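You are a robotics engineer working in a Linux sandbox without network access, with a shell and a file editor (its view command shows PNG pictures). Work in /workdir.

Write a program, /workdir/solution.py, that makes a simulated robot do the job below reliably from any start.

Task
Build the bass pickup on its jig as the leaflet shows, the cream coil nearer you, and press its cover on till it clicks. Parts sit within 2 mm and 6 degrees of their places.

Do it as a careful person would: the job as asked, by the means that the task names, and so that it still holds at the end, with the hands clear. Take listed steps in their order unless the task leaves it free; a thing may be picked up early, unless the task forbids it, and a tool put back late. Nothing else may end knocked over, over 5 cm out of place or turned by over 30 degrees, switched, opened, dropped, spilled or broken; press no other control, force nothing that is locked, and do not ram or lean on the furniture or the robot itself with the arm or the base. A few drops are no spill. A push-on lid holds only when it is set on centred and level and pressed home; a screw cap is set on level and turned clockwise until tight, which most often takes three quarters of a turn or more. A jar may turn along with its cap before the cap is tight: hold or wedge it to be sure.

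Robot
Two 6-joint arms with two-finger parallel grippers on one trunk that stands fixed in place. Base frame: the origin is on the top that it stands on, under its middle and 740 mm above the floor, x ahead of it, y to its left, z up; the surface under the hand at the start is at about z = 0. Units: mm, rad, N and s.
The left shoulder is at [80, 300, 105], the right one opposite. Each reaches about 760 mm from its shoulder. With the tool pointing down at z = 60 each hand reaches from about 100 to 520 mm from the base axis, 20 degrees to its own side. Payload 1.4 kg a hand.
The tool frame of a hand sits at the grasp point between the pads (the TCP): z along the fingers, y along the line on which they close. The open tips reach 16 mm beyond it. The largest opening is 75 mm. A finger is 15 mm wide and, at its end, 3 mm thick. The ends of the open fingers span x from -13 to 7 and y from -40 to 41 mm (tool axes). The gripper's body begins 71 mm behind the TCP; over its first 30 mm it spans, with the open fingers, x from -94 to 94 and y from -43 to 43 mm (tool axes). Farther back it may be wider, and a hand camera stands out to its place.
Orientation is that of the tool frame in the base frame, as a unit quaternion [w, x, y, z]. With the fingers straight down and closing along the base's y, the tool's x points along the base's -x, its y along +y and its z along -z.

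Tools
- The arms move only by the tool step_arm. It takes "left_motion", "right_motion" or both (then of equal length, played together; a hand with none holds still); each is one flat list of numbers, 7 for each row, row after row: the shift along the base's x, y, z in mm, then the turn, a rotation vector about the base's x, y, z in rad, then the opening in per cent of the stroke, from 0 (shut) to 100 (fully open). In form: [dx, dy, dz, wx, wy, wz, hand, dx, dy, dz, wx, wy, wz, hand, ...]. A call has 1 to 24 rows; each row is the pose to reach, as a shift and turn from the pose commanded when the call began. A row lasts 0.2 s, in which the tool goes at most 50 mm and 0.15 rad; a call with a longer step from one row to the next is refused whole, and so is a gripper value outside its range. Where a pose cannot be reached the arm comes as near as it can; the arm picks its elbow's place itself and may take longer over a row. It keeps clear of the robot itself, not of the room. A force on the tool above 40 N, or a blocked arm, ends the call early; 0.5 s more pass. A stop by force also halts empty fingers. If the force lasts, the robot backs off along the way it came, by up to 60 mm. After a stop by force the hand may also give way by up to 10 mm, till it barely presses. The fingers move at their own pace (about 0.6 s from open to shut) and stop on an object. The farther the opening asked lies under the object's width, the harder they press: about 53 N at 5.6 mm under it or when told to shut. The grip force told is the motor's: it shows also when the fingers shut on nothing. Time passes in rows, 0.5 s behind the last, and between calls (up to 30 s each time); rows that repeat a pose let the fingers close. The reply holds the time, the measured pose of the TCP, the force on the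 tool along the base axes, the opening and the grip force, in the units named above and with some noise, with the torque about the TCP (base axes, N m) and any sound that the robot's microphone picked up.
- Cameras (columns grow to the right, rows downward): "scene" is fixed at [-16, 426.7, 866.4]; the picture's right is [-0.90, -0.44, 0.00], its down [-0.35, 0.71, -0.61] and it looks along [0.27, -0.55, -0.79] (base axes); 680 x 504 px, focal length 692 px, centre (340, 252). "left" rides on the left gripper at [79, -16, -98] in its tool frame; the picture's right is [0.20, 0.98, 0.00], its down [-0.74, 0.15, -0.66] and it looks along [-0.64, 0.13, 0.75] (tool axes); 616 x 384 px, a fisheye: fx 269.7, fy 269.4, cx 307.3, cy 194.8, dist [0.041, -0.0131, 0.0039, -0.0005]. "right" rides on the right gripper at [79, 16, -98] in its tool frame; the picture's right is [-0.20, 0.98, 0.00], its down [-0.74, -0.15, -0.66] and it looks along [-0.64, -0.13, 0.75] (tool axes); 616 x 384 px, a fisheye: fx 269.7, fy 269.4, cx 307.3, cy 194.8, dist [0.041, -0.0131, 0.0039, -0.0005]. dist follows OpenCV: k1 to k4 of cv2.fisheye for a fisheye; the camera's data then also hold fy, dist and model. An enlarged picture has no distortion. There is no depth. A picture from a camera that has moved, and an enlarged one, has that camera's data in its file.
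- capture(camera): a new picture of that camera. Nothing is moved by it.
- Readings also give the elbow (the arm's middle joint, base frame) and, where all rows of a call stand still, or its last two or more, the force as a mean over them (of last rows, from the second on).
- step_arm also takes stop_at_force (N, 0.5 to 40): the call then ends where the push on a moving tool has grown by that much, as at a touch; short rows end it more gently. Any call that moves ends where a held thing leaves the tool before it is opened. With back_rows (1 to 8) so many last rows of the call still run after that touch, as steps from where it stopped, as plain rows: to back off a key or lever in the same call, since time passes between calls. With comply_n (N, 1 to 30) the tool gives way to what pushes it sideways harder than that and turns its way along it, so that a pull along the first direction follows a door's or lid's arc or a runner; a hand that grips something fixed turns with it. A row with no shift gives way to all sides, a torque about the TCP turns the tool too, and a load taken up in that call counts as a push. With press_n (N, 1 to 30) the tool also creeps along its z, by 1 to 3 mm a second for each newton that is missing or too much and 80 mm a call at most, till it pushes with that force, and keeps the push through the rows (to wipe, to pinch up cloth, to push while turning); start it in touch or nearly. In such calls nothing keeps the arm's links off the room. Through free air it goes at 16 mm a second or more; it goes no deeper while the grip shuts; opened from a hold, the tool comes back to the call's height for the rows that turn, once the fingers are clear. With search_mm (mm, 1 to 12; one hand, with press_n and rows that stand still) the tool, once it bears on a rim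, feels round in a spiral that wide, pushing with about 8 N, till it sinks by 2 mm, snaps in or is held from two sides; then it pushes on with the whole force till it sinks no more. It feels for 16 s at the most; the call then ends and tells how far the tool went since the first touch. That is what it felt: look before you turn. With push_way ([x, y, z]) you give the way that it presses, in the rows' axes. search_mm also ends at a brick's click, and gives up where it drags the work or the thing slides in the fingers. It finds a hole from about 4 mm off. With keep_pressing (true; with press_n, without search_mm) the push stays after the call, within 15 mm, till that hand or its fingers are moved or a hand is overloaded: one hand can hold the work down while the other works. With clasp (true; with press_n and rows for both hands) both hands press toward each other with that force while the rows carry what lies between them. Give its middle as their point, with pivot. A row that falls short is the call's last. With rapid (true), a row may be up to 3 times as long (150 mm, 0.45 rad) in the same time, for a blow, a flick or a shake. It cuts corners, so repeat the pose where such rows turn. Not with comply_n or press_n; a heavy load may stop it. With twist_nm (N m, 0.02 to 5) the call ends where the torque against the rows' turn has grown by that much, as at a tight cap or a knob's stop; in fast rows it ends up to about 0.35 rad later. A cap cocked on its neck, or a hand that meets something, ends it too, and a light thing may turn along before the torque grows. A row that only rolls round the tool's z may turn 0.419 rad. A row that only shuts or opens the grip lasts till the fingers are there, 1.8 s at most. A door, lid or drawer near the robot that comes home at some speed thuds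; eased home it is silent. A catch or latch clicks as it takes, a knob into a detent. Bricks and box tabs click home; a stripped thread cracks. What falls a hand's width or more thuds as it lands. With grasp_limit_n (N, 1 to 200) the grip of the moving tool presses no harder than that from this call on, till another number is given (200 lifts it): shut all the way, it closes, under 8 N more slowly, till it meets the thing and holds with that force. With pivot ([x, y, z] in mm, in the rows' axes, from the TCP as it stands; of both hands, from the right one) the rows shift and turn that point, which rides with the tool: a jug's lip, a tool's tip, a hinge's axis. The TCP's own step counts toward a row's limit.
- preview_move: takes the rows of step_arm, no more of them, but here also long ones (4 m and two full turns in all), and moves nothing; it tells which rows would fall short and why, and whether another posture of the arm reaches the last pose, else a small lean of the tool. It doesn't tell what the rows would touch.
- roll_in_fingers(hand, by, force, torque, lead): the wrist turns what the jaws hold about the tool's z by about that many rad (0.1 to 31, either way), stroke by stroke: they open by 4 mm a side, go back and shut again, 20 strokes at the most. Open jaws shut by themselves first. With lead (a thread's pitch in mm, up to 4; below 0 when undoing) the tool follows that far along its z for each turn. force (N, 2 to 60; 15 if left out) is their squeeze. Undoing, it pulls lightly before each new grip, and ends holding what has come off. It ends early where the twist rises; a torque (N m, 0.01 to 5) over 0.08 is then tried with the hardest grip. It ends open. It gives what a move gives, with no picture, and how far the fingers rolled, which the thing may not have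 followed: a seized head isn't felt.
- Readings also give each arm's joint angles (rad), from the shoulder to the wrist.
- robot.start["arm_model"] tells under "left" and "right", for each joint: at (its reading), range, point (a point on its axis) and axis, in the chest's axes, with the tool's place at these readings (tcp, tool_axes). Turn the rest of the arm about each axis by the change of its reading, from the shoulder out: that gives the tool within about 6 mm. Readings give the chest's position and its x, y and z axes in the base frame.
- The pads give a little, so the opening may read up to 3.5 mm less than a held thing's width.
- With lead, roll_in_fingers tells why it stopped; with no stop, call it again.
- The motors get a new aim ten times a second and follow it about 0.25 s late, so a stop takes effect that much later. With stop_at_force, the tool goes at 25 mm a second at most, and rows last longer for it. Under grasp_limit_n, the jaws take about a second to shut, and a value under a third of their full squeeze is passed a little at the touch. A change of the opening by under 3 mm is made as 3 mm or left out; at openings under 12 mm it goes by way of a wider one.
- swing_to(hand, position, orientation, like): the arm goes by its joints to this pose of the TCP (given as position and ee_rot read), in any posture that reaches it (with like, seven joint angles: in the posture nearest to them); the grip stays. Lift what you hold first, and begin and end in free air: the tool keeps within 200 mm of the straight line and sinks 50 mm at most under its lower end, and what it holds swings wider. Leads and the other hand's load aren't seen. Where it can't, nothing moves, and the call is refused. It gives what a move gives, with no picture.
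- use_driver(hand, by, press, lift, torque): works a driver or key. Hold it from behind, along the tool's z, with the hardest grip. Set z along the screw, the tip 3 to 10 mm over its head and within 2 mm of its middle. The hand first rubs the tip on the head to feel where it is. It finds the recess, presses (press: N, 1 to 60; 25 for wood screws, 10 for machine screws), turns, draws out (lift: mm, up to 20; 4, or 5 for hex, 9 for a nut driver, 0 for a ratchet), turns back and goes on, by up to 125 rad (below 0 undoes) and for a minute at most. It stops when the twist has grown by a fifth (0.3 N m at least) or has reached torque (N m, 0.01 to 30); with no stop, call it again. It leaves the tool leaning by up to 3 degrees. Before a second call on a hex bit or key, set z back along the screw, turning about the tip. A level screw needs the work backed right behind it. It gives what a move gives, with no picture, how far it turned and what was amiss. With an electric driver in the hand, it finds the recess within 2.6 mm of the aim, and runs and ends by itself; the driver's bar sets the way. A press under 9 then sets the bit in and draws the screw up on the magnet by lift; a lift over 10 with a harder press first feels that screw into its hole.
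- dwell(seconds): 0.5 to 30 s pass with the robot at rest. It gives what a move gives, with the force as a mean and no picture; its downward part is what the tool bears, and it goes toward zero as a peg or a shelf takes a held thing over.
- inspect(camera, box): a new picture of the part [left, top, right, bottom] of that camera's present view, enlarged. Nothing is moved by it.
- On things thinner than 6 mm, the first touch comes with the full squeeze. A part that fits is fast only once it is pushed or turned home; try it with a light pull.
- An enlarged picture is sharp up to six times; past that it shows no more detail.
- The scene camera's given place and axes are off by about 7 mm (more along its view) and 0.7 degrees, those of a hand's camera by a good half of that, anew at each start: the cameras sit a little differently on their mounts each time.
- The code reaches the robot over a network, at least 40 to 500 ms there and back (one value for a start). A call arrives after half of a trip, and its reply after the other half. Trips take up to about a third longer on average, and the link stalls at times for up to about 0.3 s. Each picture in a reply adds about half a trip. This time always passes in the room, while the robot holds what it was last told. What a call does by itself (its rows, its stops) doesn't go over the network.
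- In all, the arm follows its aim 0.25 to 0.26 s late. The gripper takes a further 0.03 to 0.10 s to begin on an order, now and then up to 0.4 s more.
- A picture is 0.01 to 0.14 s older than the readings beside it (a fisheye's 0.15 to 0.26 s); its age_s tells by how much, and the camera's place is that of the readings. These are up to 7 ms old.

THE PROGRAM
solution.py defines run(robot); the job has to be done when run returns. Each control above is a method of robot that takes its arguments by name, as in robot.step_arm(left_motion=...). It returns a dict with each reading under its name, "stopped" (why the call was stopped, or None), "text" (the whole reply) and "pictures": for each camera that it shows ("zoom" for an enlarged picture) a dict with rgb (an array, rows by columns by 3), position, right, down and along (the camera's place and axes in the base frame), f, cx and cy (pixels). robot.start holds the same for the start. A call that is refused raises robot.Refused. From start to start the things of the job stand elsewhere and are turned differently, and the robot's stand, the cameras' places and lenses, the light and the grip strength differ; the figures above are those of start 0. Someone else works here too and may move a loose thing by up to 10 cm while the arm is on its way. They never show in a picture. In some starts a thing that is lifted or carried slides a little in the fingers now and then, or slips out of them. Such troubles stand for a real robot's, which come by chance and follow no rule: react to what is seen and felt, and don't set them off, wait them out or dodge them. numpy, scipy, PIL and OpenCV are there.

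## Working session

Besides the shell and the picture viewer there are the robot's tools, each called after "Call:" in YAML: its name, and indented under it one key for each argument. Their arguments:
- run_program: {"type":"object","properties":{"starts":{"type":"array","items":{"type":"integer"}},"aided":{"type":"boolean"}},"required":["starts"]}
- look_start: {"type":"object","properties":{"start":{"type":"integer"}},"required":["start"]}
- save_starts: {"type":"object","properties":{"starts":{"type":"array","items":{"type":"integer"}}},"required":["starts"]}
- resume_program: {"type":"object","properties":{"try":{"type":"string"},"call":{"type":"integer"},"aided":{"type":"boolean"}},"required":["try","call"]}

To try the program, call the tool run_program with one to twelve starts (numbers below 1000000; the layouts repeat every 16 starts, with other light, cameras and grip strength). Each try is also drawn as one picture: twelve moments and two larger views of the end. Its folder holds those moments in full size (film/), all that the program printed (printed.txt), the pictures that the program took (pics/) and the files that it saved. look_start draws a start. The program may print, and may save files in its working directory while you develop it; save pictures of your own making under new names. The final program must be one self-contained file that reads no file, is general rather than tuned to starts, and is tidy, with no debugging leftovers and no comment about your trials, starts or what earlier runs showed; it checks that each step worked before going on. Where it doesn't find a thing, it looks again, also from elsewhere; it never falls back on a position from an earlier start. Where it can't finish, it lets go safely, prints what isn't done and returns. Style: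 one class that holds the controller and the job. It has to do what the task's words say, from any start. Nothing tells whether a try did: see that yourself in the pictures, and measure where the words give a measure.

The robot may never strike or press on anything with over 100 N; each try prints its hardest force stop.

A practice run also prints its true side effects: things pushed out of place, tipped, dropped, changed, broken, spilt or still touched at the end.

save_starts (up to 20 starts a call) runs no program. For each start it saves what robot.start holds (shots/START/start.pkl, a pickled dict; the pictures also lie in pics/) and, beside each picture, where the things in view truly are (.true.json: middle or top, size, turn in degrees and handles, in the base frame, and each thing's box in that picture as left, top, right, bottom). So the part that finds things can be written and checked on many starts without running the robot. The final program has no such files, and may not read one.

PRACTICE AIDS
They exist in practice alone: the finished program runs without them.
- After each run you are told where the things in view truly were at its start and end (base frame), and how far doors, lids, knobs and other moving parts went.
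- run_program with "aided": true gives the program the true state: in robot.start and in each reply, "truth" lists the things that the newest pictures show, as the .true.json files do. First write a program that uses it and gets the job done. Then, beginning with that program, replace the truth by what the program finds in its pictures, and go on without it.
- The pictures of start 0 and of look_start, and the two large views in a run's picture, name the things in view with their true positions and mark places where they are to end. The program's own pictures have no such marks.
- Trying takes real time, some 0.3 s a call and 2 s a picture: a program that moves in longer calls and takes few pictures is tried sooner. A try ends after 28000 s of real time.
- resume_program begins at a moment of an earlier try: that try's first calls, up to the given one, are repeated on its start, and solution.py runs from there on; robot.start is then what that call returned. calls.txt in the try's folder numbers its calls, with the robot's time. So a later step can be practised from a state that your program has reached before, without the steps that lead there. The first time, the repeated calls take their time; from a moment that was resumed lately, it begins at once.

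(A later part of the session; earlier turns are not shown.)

View /workdir/v/all0.png

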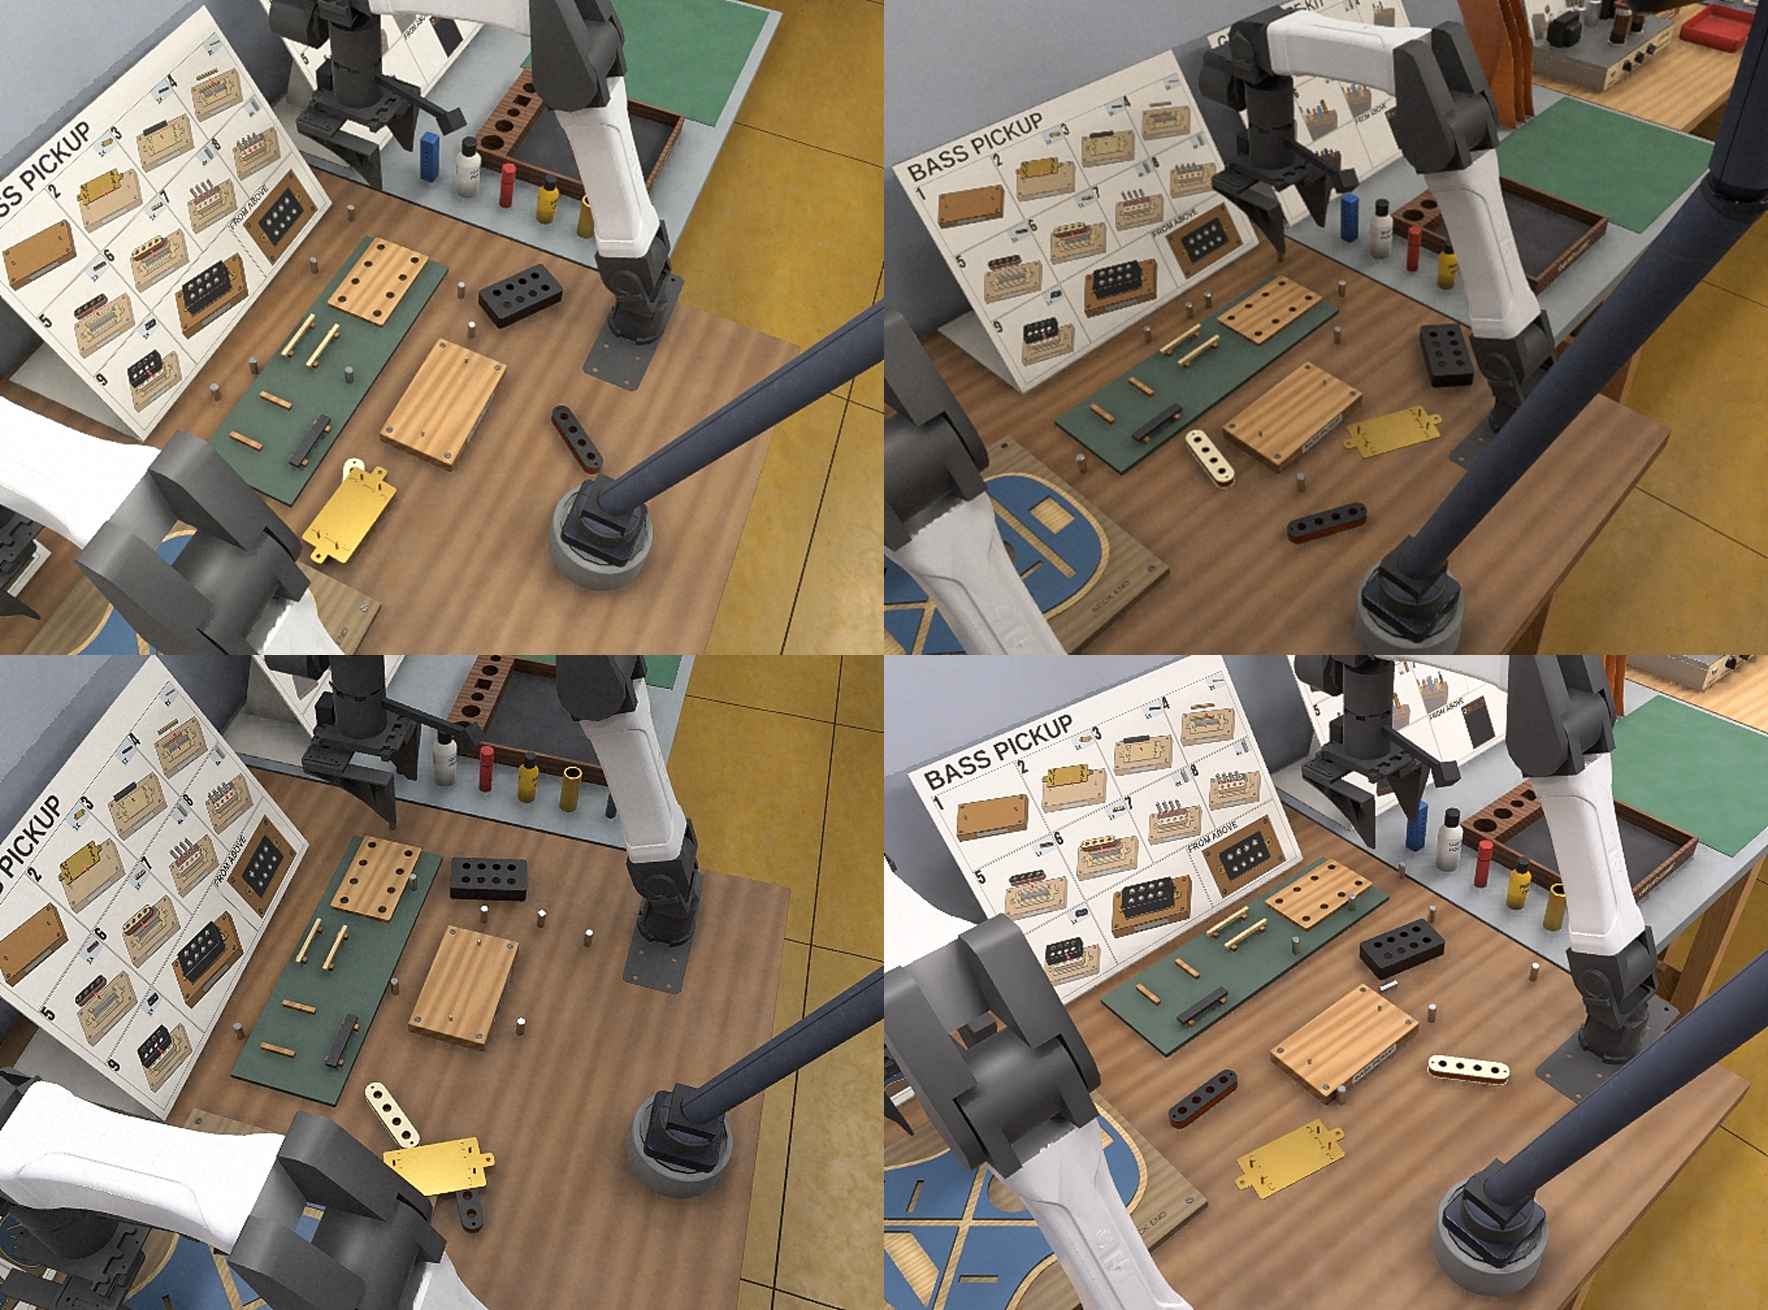

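View /workdir/v/all1.png

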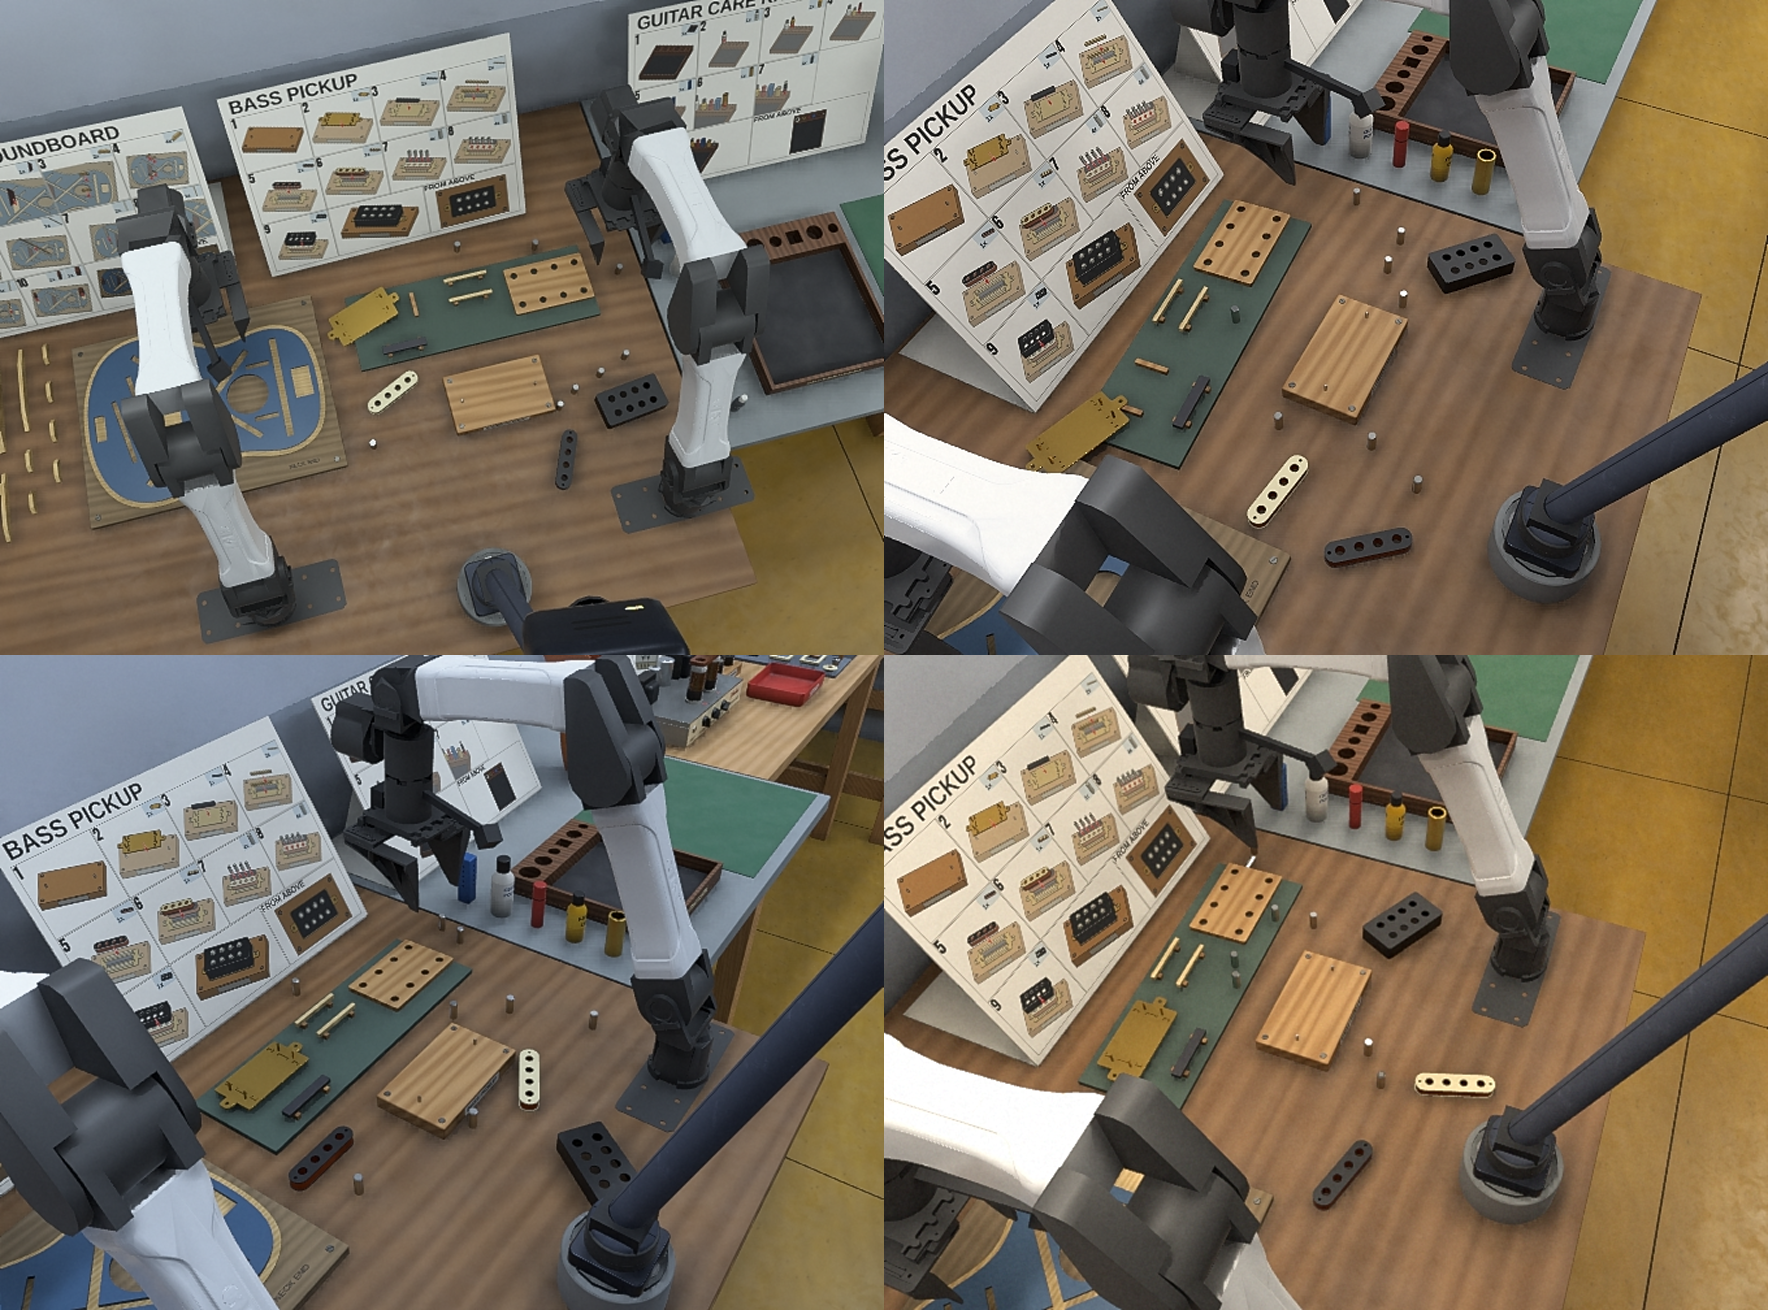

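View /workdir/v/all2.png

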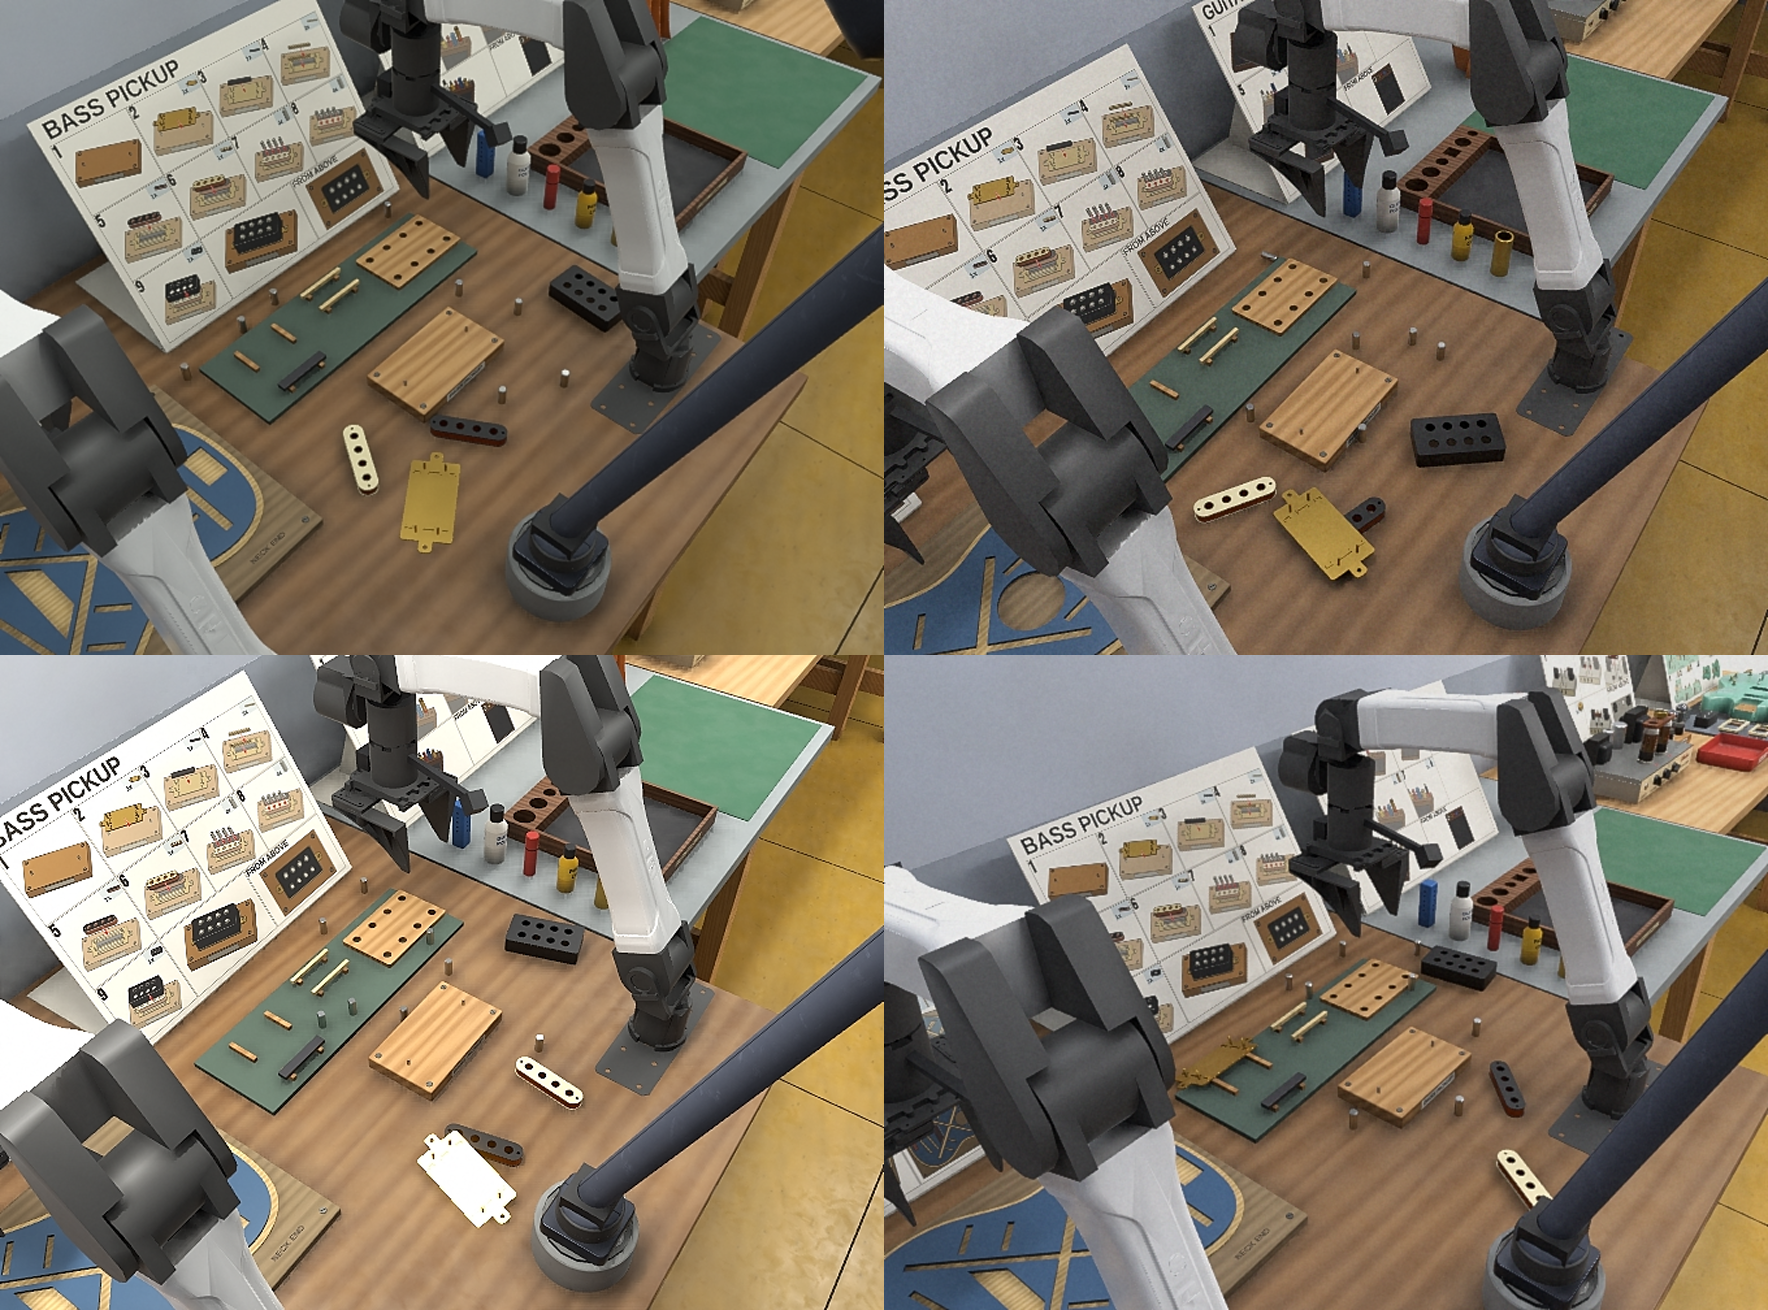

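View /workdir/v/all3.png

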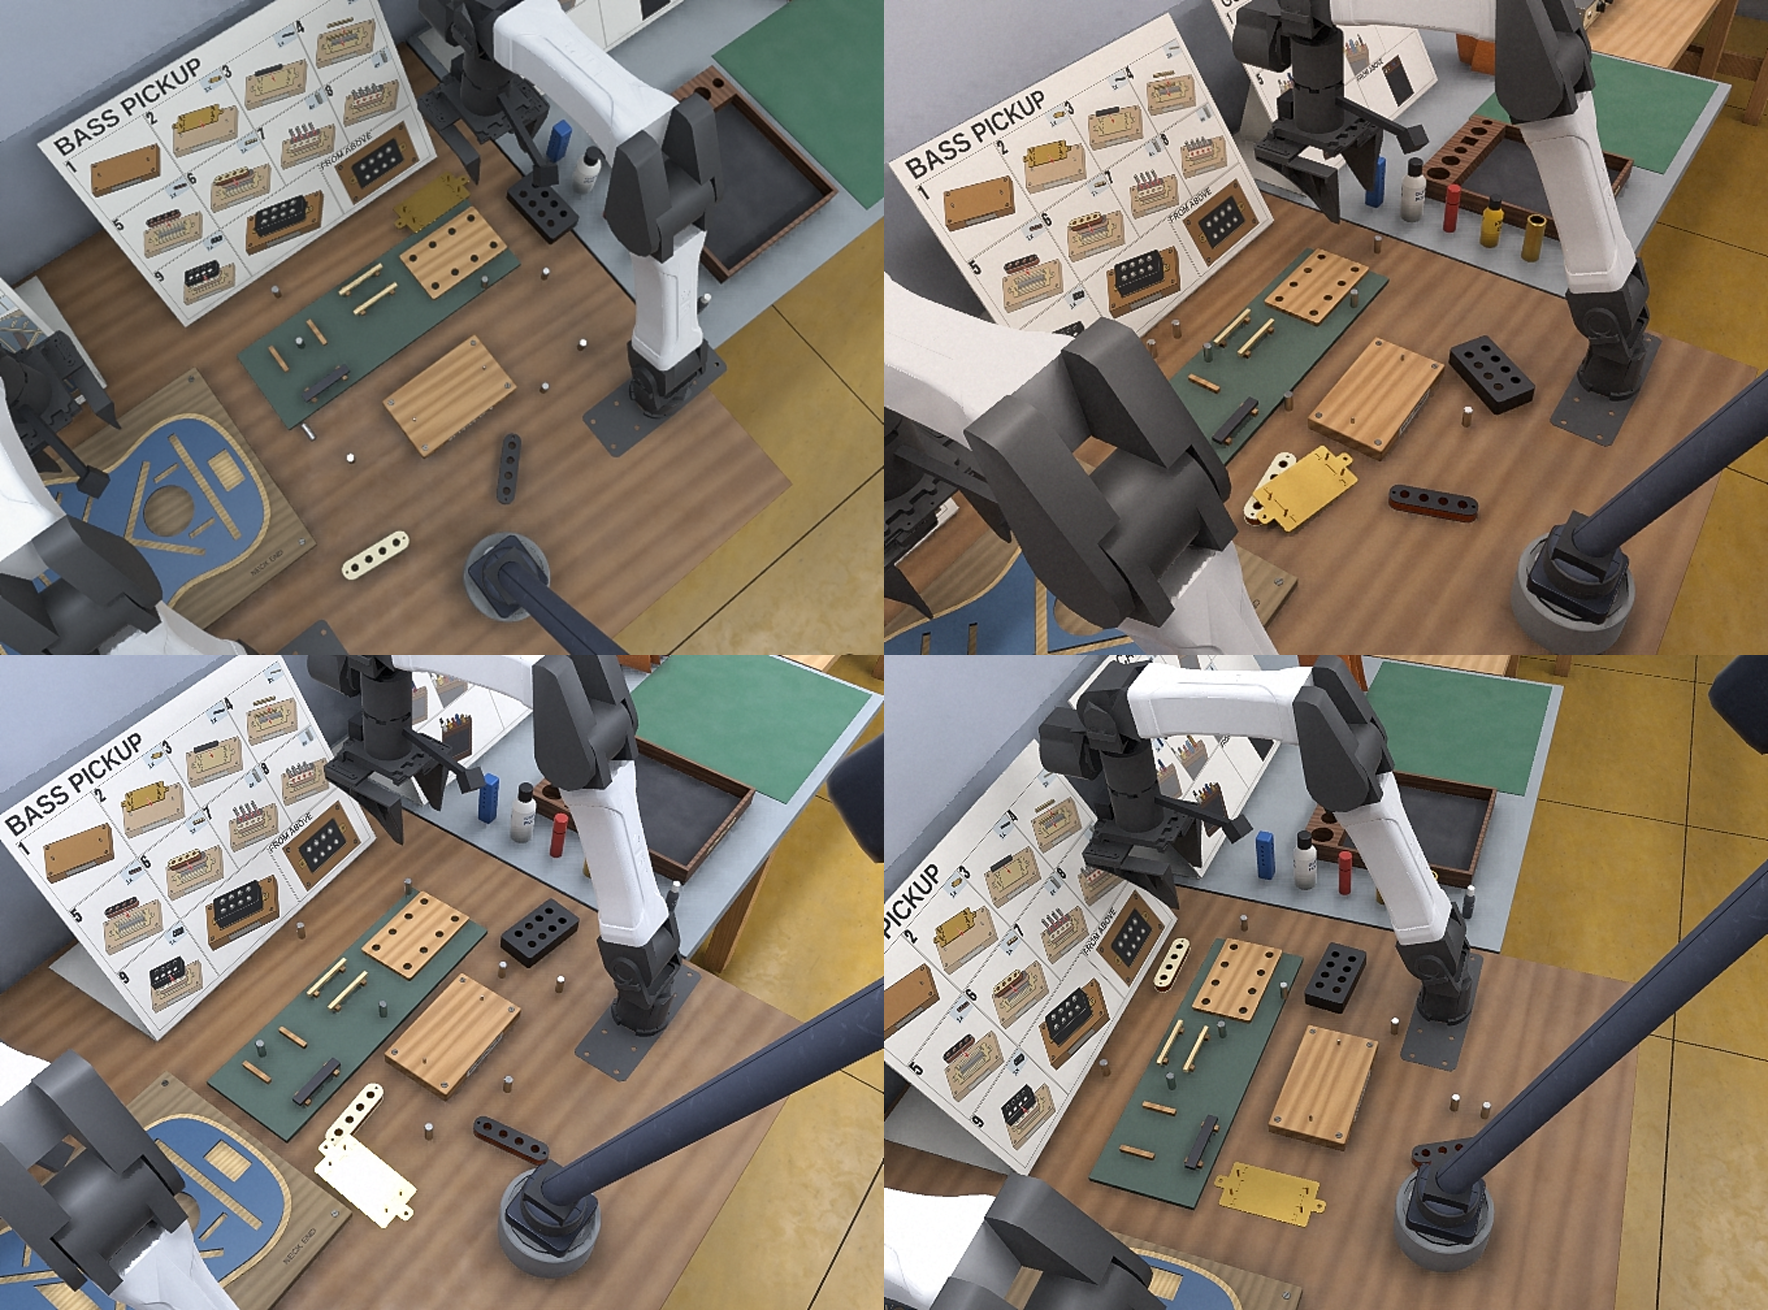

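```bash
cd /workdir; cat > solution.py <<'EOF'
import numpy as np, time, pickle
def run(robot):
    print(robot.start.keys())
    print([a for a in dir(robot) if not a.startswith('_')])
    t=time.time()
    # leaflet in start 4
    for box in ([165,25,405,215],[175,70,290,130],[280,50,400,120],[185,115,300,165],[285,90,405,150],[190,160,330,210],[300,125,410,190],[330,260,440,345],[245,210,320,290]):
        r=robot.inspect(camera='scene',box=box)
        print(r['text']); print({k:(v if k!='rgb' else v.shape) for k,v in r['pictures']['zoom'].items()}, time.time()-t)
    r=robot.step_arm(right_motion=[0,0,20,0,0,0,100])
    print(r['text']); print(r.keys(), r['pictures'].keys(), time.time()-t)
    print(r.get('truth'))
    r=robot.inspect(camera='right',box=[200,100,420,240])
    print(r['text']); print({k:(v if k!='rgb' else v.shape) for k,v in r['pictures']['zoom'].items()}, time.time()-t)
    print(r.get('truth'))
    r=robot.preview_move(right_motion=[-300,200,-100,0,0,0,100])
    print(r)
    r=robot.dwell(seconds=0.5)
    print(r)
EOF
```

```text
(no output)
```

Call:
run_program:
  starts: [4]
  aided: true

```text
start 4: the program ran to its end; ended at 6 s after 13 calls; force stops 0; side effects: none; picture: runs/003_start4/film.png
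truly, at the start (base frame, mm): base plate middle [439.0, 87.0, 19.0], turned -74.0 degrees; bar magnet middle [374.0, 36.0, 18.0], turned -90.0 degrees; maple spacer middle [463.0, -82.0, 18.0], turned -90.0 degrees; maple spacer middle [429.0, -82.0, 18.0], turned -90.0 degrees; cream coil middle [310.0, 70.0, 7.0], turned -64.0 degrees; black coil middle [148.0, -152.0, 7.0], turned 155.0 degrees; pole piece middle [419.0, -321.0, 12.0], turned 144.0 degrees; pole piece middle [492.0, -205.0, 12.0], turned 48.0 degrees; pole piece middle [227.0, -165.0, 12.0], turned 113.0 degrees; pole piece middle [519.0, -84.0, 12.0], turned -98.0 degrees; pole piece middle [238.0, 115.0, 12.0], turned -165.0 degrees; pole piece middle [246.0, -194.0, 12.0], turned 92.0 degrees; pole piece middle [262.0, -239.0, 12.0], turned -148.0 degrees; pole piece middle [280.0, -285.0, 12.0], turned -92.0 degrees; pickup cover middle [208.0, -270.0, 11.0], turned -83.0 degrees; guitar polish bottle middle [399.0, -418.0, 45.0], turned -90.0 degrees
truly, at the end (base frame, mm): base plate middle [439.0, 87.0, 19.0], turned -74.0 degrees; bar magnet middle [374.0, 36.0, 18.0], turned -90.0 degrees; maple spacer middle [463.0, -82.0, 18.0], turned -90.0 degrees; maple spacer middle [429.0, -82.0, 18.0], turned -90.0 degrees; cream coil middle [310.0, 70.0, 7.0], turned -64.0 degrees; black coil middle [148.0, -152.0, 7.0], turned 155.0 degrees; pole piece middle [419.0, -321.0, 12.0], turned 144.0 degrees; pole piece middle [492.0, -205.0, 12.0], turned 48.0 degrees; pole piece middle [227.0, -165.0, 12.0], turned 113.0 degrees; pole piece middle [519.0, -84.0, 12.0], turned -98.0 degrees; pole piece middle [238.0, 115.0, 12.0], turned -165.0 degrees; pole piece middle [246.0, -194.0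, 12.0], turned 92.0 degrees; pole piece middle [262.0, -239.0, 12.0], turned -148.0 degrees; pole piece middle [280.0, -285.0, 12.0], turned -92.0 degrees; pickup cover middle [208.0, -270.0, 11.0], turned -83.0 degrees; guitar polish bottle middle [399.0, -418.0, 45.0], turned -90.0 degrees
-0.02, 0.04], 'right_opening': 75.0, 'right_grip_force': 0.0, 'right_joint angles': [0.003, 0.445, 0.0, 1.173, 1.513, 1.566, 0.012], 'right_elbow': [194.0, -299.1, 343.1], 'chest position': [0.0, -0.1, 105.0], 'chest axes': [[1.0, 0.0, 0.0], [0.0, 1.0, 0.0], [0.0, 0.0, 1.0]], 'truth': [{'name': 'base plate', 'centre': [439.0, 87.0, 19.0], 'size': [124.0, 54.0, 14.0], 'yaw': -74.0, 'tilt': 10, 'foot_top_z': [0.0, 38.0]}, {'name': 'bar magnet', 'centre': [374.0, 36.0, 18.0], 'size': [68.0, 12.0, 6.0], 'yaw': -90.0, 'tilt': 0, 'foot_top_z': [15.0, 21.0]}, {'name': 'maple spacer', 'centre': [463.0, -82.0, 18.0], 'size': [68.0, 5.0, 6.0], 'yaw': -90.0, 'tilt': 0, 'foot_top_z': [15.0, 21.0]}, {'name': 'maple spacer', 'centre': [429.0, -82.0, 18.0], 'size': [68.0, 5.0, 6.0], 'yaw': -90.0, 'tilt': 0, 'foot_top_z': [15.0, 21.0]}, {'name': 'cream coil', 'centre': [310.0, 70.0, 7.0], 'size': [88.0, 22.0, 13.0], 'yaw': -64.0, 'tilt': 0, 'foot_top_z': [0.0, 13.0]}, {'name': 'black coil', 'centre': [148.0, -152.0, 7.0], 'size': [88.0, 22.0, 13.0], 'yaw': 155.0, 'tilt': 0, 'foot_top_z': [0.0, 13.0]}, {'name': 'pole piece', 'centre': [419.0, -321.0, 12.0], 'size': [10.0, 10.0, 24.0], 'yaw': 144.0, 'tilt': 0, 'foot_top_z': [0.0, 24.0]}, {'name': 'pole piece', 'centre': [492.0, -205.0, 12.0], 'size': [10.0, 10.0, 24.0], 'yaw': 48.0, 'tilt': 0, 'foot_top_z': [0.0, 24.0]}, {'name': 'pole piece', 'centre': [227.0, -165.0, 12.0], 'size': [10.0, 10.0, 24.0], 'yaw': 113.0, 'tilt': 0, 'foot_top_z': [0.0, 24.0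]}, {'name': 'pole piece', 'centre': [519.0, -84.0, 12.0], 'size': [10.0, 10.0, 24.0], 'yaw': -98.0, 'tilt': 0, 'foot_top_z': [0.0, 24.0]}, {'name': 'pole piece', 'centre': [238.0, 115.0, 12.0], 'size': [10.0, 10.0, 24.0], 'yaw': -165.0, 'tilt': 0, 'foot_top_z': [0.0, 24.0]}, {'name': 'pole piece', 'centre': [246.0, -194.0, 12.0], 'size': [10.0, 10.0, 24.0], 'yaw': 92.0, 'tilt': 0, 'foot_top_z': [0.0, 24.0]}, {'name': 'pole piece', 'centre': [262.0, -239.0, 12.0], 'size': [10.0, 10.0, 24.0], 'yaw': -148.0, 'tilt': 0, 'foot_top_z': [0.0, 24.0]}, {'name': 'pole piece', 'centre': [280.0, -285.0, 12.0], 'size': [10.0, 10.0, 24.0], 'yaw': -92.0, 'tilt': 0, 'foot_top_z': [0.0, 24.0]}, {'name': 'pickup cover', 'centre': [208.0, -270.0, 11.0], 'size': [96.0, 52.0, 22.0], 'yaw': -83.0, 'tilt': 0, 'foot_top_z': [0.0, 22.0]}, {'name': 'guitar polish bottle', 'centre': [399.0, -418.0, 45.0], 'size': [32.0, 32.0, 90.0], 'yaw': -90.0, 'tilt': 0, 'foot_top_z': [0.0, 90.0]}], 'pictures': {}}
```

```bash
cd /workdir/runs/003_start4; ls -R; cat calls.txt; cut -c1-400 printed.txt | grep -v -E '^(left_|chest|right_(wrist|torque|open|grip|joint|elbow|ee))' | head -70
```

```text
.:
calls.txt
film
film.png
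pics
printed.txt
solution.py

./film:
00_0s.png
01_0s.png
02_0s.png
03_6s.png
04_6s.png
05_6s.png
06_6s.png
07_6s.png
08_6s.png
09_6s.png
10_6s.png
11_6s.png

./pics:
000_left.json
000_left.png
000_right.json
000_right.png
000_scene.json
000_scene.png
001_zoom.json
001_zoom.png
002_zoom.json
002_zoom.png
003_zoom.json
003_zoom.png
004_zoom.json
004_zoom.png
005_zoom.json
005_zoom.png
006_zoom.json
006_zoom.png
007_zoom.json
007_zoom.png
008_zoom.json
008_zoom.png
009_zoom.json
009_zoom.png
011_zoom.json
011_zoom.png
1 0.1 s inspect
2 0.5 s inspect
3 0.9 s inspect
4 1.3 s inspect
5 1.7 s inspect
6 2.0 s inspect
7 2.4 s inspect
8 2.8 s inspect
9 3.2 s inspect
10 4.2 s step_arm
11 4.5 s inspect
12 4.9 s preview_move
13 6.1 s dwell
dict_keys(['stopped', 'text', 't', 'left_position', 'left_ee_rot', 'left_wrist_force', 'left_torque', 'left_opening', 'left_grip_force', 'left_joint angles', 'left_elbow', 'right_position', 'right_ee_rot', 'right_wrist_force', 'right_torque', 'right_opening', 'right_grip_force', 'right_joint angles', 'right_elbow', 'chest position', 'chest axes', 'truth', 'pictures', 'arm_model'])
['Refused', 'start']
2.65 times; it has an f, cx and cy of its own
{'position': array([-106.3,  106.6, 1281.2]), 'right': array([-0.2419, -0.9703,  0.    ]), 'down': array([-0.9012,  0.2247, -0.3705]), 'along': array([ 0.3595, -0.0896, -0.9288]), 'f': 1836.6, 'cx': 485.9, 'cy': 602.1, 'age_s': 0.088, 'rgb': (504, 680, 3)} 1.1520559787750244
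5.91 times; it has an f, cx and cy of its own
{'position': array([-106.3,  106.6, 1281.2]), 'right': array([-0.2419, -0.9703,  0.    ]), 'down': array([-0.9012,  0.2247, -0.3705]), 'along': array([ 0.3595, -0.0896, -0.9288]), 'f': 4094.0, 'cx': 975.7, 'cy': 1150.8, 'age_s': 0.09, 'rgb': (504, 680, 3)} 2.1100590229034424
5.67 times; it has an f, cx and cy of its own
{'position': array([-106.3,  106.6, 1281.2]), 'right': array([-0.2419, -0.9703,  0.    ]), 'down': array([-0.9012,  0.2247, -0.3705]), 'along': array([ 0.3595, -0.0896, -0.9288]), 'f': 3923.4, 'cx': 340.0, 'cy': 1198.3, 'age_s': 0.102, 'rgb': (504, 680, 3)} 2.8974132537841797
5.91 times; it has an f, cx and cy of its own
{'position': array([-106.3,  106.6, 1281.2]), 'right': array([-0.2419, -0.9703,  0.    ]), 'down': array([-0.9012,  0.2247, -0.3705]), 'along': array([ 0.3595, -0.0896, -0.9288]), 'f': 4094.0, 'cx': 916.5, 'cy': 914.3, 'age_s': 0.081, 'rgb': (504, 680, 3)} 3.701993942260742
5.67 times; it has an f, cx and cy of its own
{'position': array([-106.3,  106.6, 1281.2]), 'right': array([-0.2419, -0.9703,  0.    ]), 'down': array([-0.9012,  0.2247, -0.3705]), 'along': array([ 0.3595, -0.0896, -0.9288]), 'f': 3923.4, 'cx': 311.7, 'cy': 1000.0, 'age_s': 0.093, 'rgb': (504, 680, 3)} 4.457388877868652
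4.86 times; it has an f, cx and cy of its own
{'position': array([-106.3,  106.6, 1281.2]), 'right': array([-0.2419, -0.9703,  0.    ]), 'down': array([-0.9012,  0.2247, -0.3705]), 'along': array([ 0.3595, -0.0896, -0.9288]), 'f': 3362.9, 'cx': 728.6, 'cy': 577.4, 'age_s': 0.095, 'rgb': (504, 680, 3)} 5.352902889251709
6.18 times; it has an f, cx and cy of its own
{'position': array([-106.3,  106.6, 1281.2]), 'right': array([-0.2419, -0.9703,  0.    ]), 'down': array([-0.9012,  0.2247, -0.3705]), 'along': array([ 0.3595, -0.0896, -0.9288]), 'f': 4280.1, 'cx': 247.3, 'cy': 836.2, 'age_s': 0.074, 'rgb': (504, 680, 3)} 6.160257339477539
5.93 times; it has an f, cx and cy of its own
{'position': array([-106.3,  106.6, 1281.2]), 'right': array([-0.2419, -0.9703,  0.    ]), 'down': array([-0.9012,  0.2247, -0.3705]), 'along': array([ 0.3595, -0.0896, -0.9288]), 'f': 4105.3, 'cx': 73.2, 'cy': -47.4, 'age_s': 0.086, 'rgb': (504, 680, 3)} 7.057800054550171
6.30 times; it has an f, cx and cy of its own
{'position': array([-106.3,  106.6, 1281.2]), 'right': array([-0.2419, -0.9703,  0.    ]), 'down': array([-0.9012,  0.2247, -0.3705]), 'along': array([ 0.3595, -0.0896, -0.9288]), 'f': 4361.9, 'cx': 702.2, 'cy': 264.6, 'age_s': 0.088, 'rgb': (504, 680, 3)} 7.801188707351685
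t: 4.2
right_position: [399.8, -297.3, 150.9]
right joints allow a turn about the tool's z of: [2.094, -2.094]
dict_keys(['stopped', 'text', 't', 'left_position', 'left_ee_rot', 'left_wrist_force', 'left_torque', 'left_opening', 'left_grip_force', 'left_joint angles', 'left_elbow', 'right_position', 'right_ee_rot', 'right_wrist_force', 'right_torque', 'right_opening', 'right_grip_force', 'right_joint angles', 'right_elbow', "right joints allow a turn about the tool's z of", 'chest position', 'chest axes', 
[{'name': 'base plate', 'centre': [439.0, 87.0, 19.0], 'size': [124.0, 54.0, 14.0], 'yaw': -74.0, 'tilt': 10, 'foot_top_z': [0.0, 38.0]}, {'name': 'bar magnet', 'centre': [374.0, 36.0, 18.0], 'size': [68.0, 12.0, 6.0], 'yaw': -90.0, 'tilt': 0, 'foot_top_z': [15.0, 21.0]}, {'name': 'maple spacer', 'centre': [463.0, -82.0, 18.0], 'size': [68.0, 5.0, 6.0], 'yaw': -90.0, 'tilt': 0, 'foot_top_z': [15.0
2.56 times; it has an f, cx and cy of its own
{'position': array([ 320.1, -281.6,  247. ]), 'right': array([0.2108, 0.9774, 0.011 ]), 'down': array([ 0.7286, -0.1646,  0.6649]), 'along': array([ 0.6517, -0.1321, -0.7469]), 'f': 689.7, 'cx': 299.5, 'cy': 379.5, 'age_s': 0.206, 'rgb': (616, 616, 3)} 10.081744194030762
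[{'name': 'base plate', 'centre': [439.0, 87.0, 19.0], 'size': [124.0, 54.0, 14.0], 'yaw': -74.0, 'tilt': 10, 'foot_top_z': [0.0, 38.0]}, {'name': 'bar magnet', 'centre': [374.0, 36.0, 18.0], 'size': [68.0, 12.0, 6.0], 'yaw': -90.0, 'tilt': 0, 'foot_top_z': [15.0, 21.0]}, {'name': 'maple spacer', 'centre': [463.0, -82.0, 18.0], 'size': [68.0, 5.0, 6.0], 'yaw': -90.0, 'tilt': 0, 'foot_top_z': [15.0
{'stopped': None, 'text': 'every row is in reach', 'every row is in reach': '', 'truth': [{'name': 'base plate', 'centre': [439.0, 87.0, 19.0], 'size': [124.0, 54.0, 14.0], 'yaw': -74.0, 'tilt': 10, 'foot_top_z': [0.0, 38.0]}, {'name': 'bar magnet', 'centre': [374.0, 36.0, 18.0], 'size': [68.0, 12.0, 6.0], 'yaw': -90.0, 'tilt': 0, 'foot_top_z': [15.0, 21.0]}, {'name': 'maple spacer', 'centre': [46
{'stopped': None, 'text': 't: 6.1\nleft_position: [398.8, 297.0, 133.5]\nleft_ee_rot: [0.002, -0.002, 1.0, -0.003]\nleft_wrist_force: [-1.3, 0.3, 0.0]\nleft_mean force: [-0.05, -0.11, 0.22]\nleft_torque: [0.02, -0.01, 0.04]\nleft_opening: 75.0\nleft_grip_force: 0.0\nleft_joint angles: [0.003, 0.435, 0.0, 1.258, 1.443, 1.564, 0.007]\nleft_elbow: [191.1, 299.0, 343.8]\nright_position: [399.9, -297.3
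```

View /workdir/runs/003_start4/film.png

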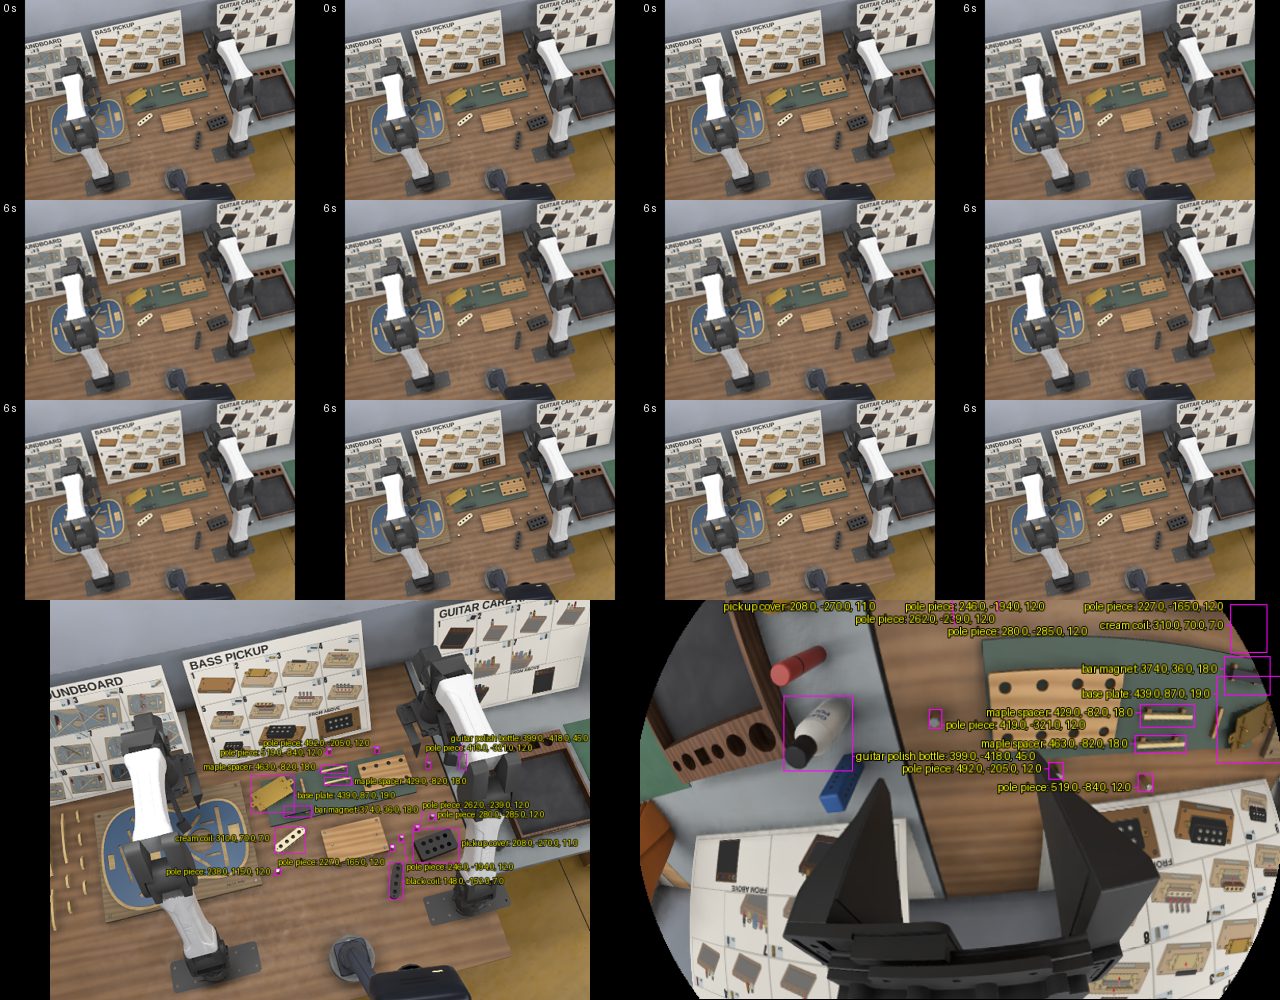

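```bash
cd /workdir/runs/003_start4/pics; python3 -c "
import cv2,numpy as np
a=[cv2.imread(f'{i:03d}_zoom.png') for i in (2,3,4,5,6,7)]
cv2.imwrite('/workdir/v/leaf.png',np.vstack([np.hstack(a[0:2]),np.hstack(a[2:4]),np.hstack(a[4:6])]))
a=[cv2.imread(f'{i:03d}_zoom.png') for i in (8,9)]
cv2.imwrite('/workdir/v/a.png',np.hstack(a))
"; grep -A3 'dict_keys' ../printed.txt | grep "right joints allow" | cut -c400-900
```

```text
 'truth', 'pictures']) dict_keys([]) 8.677608489990234
```

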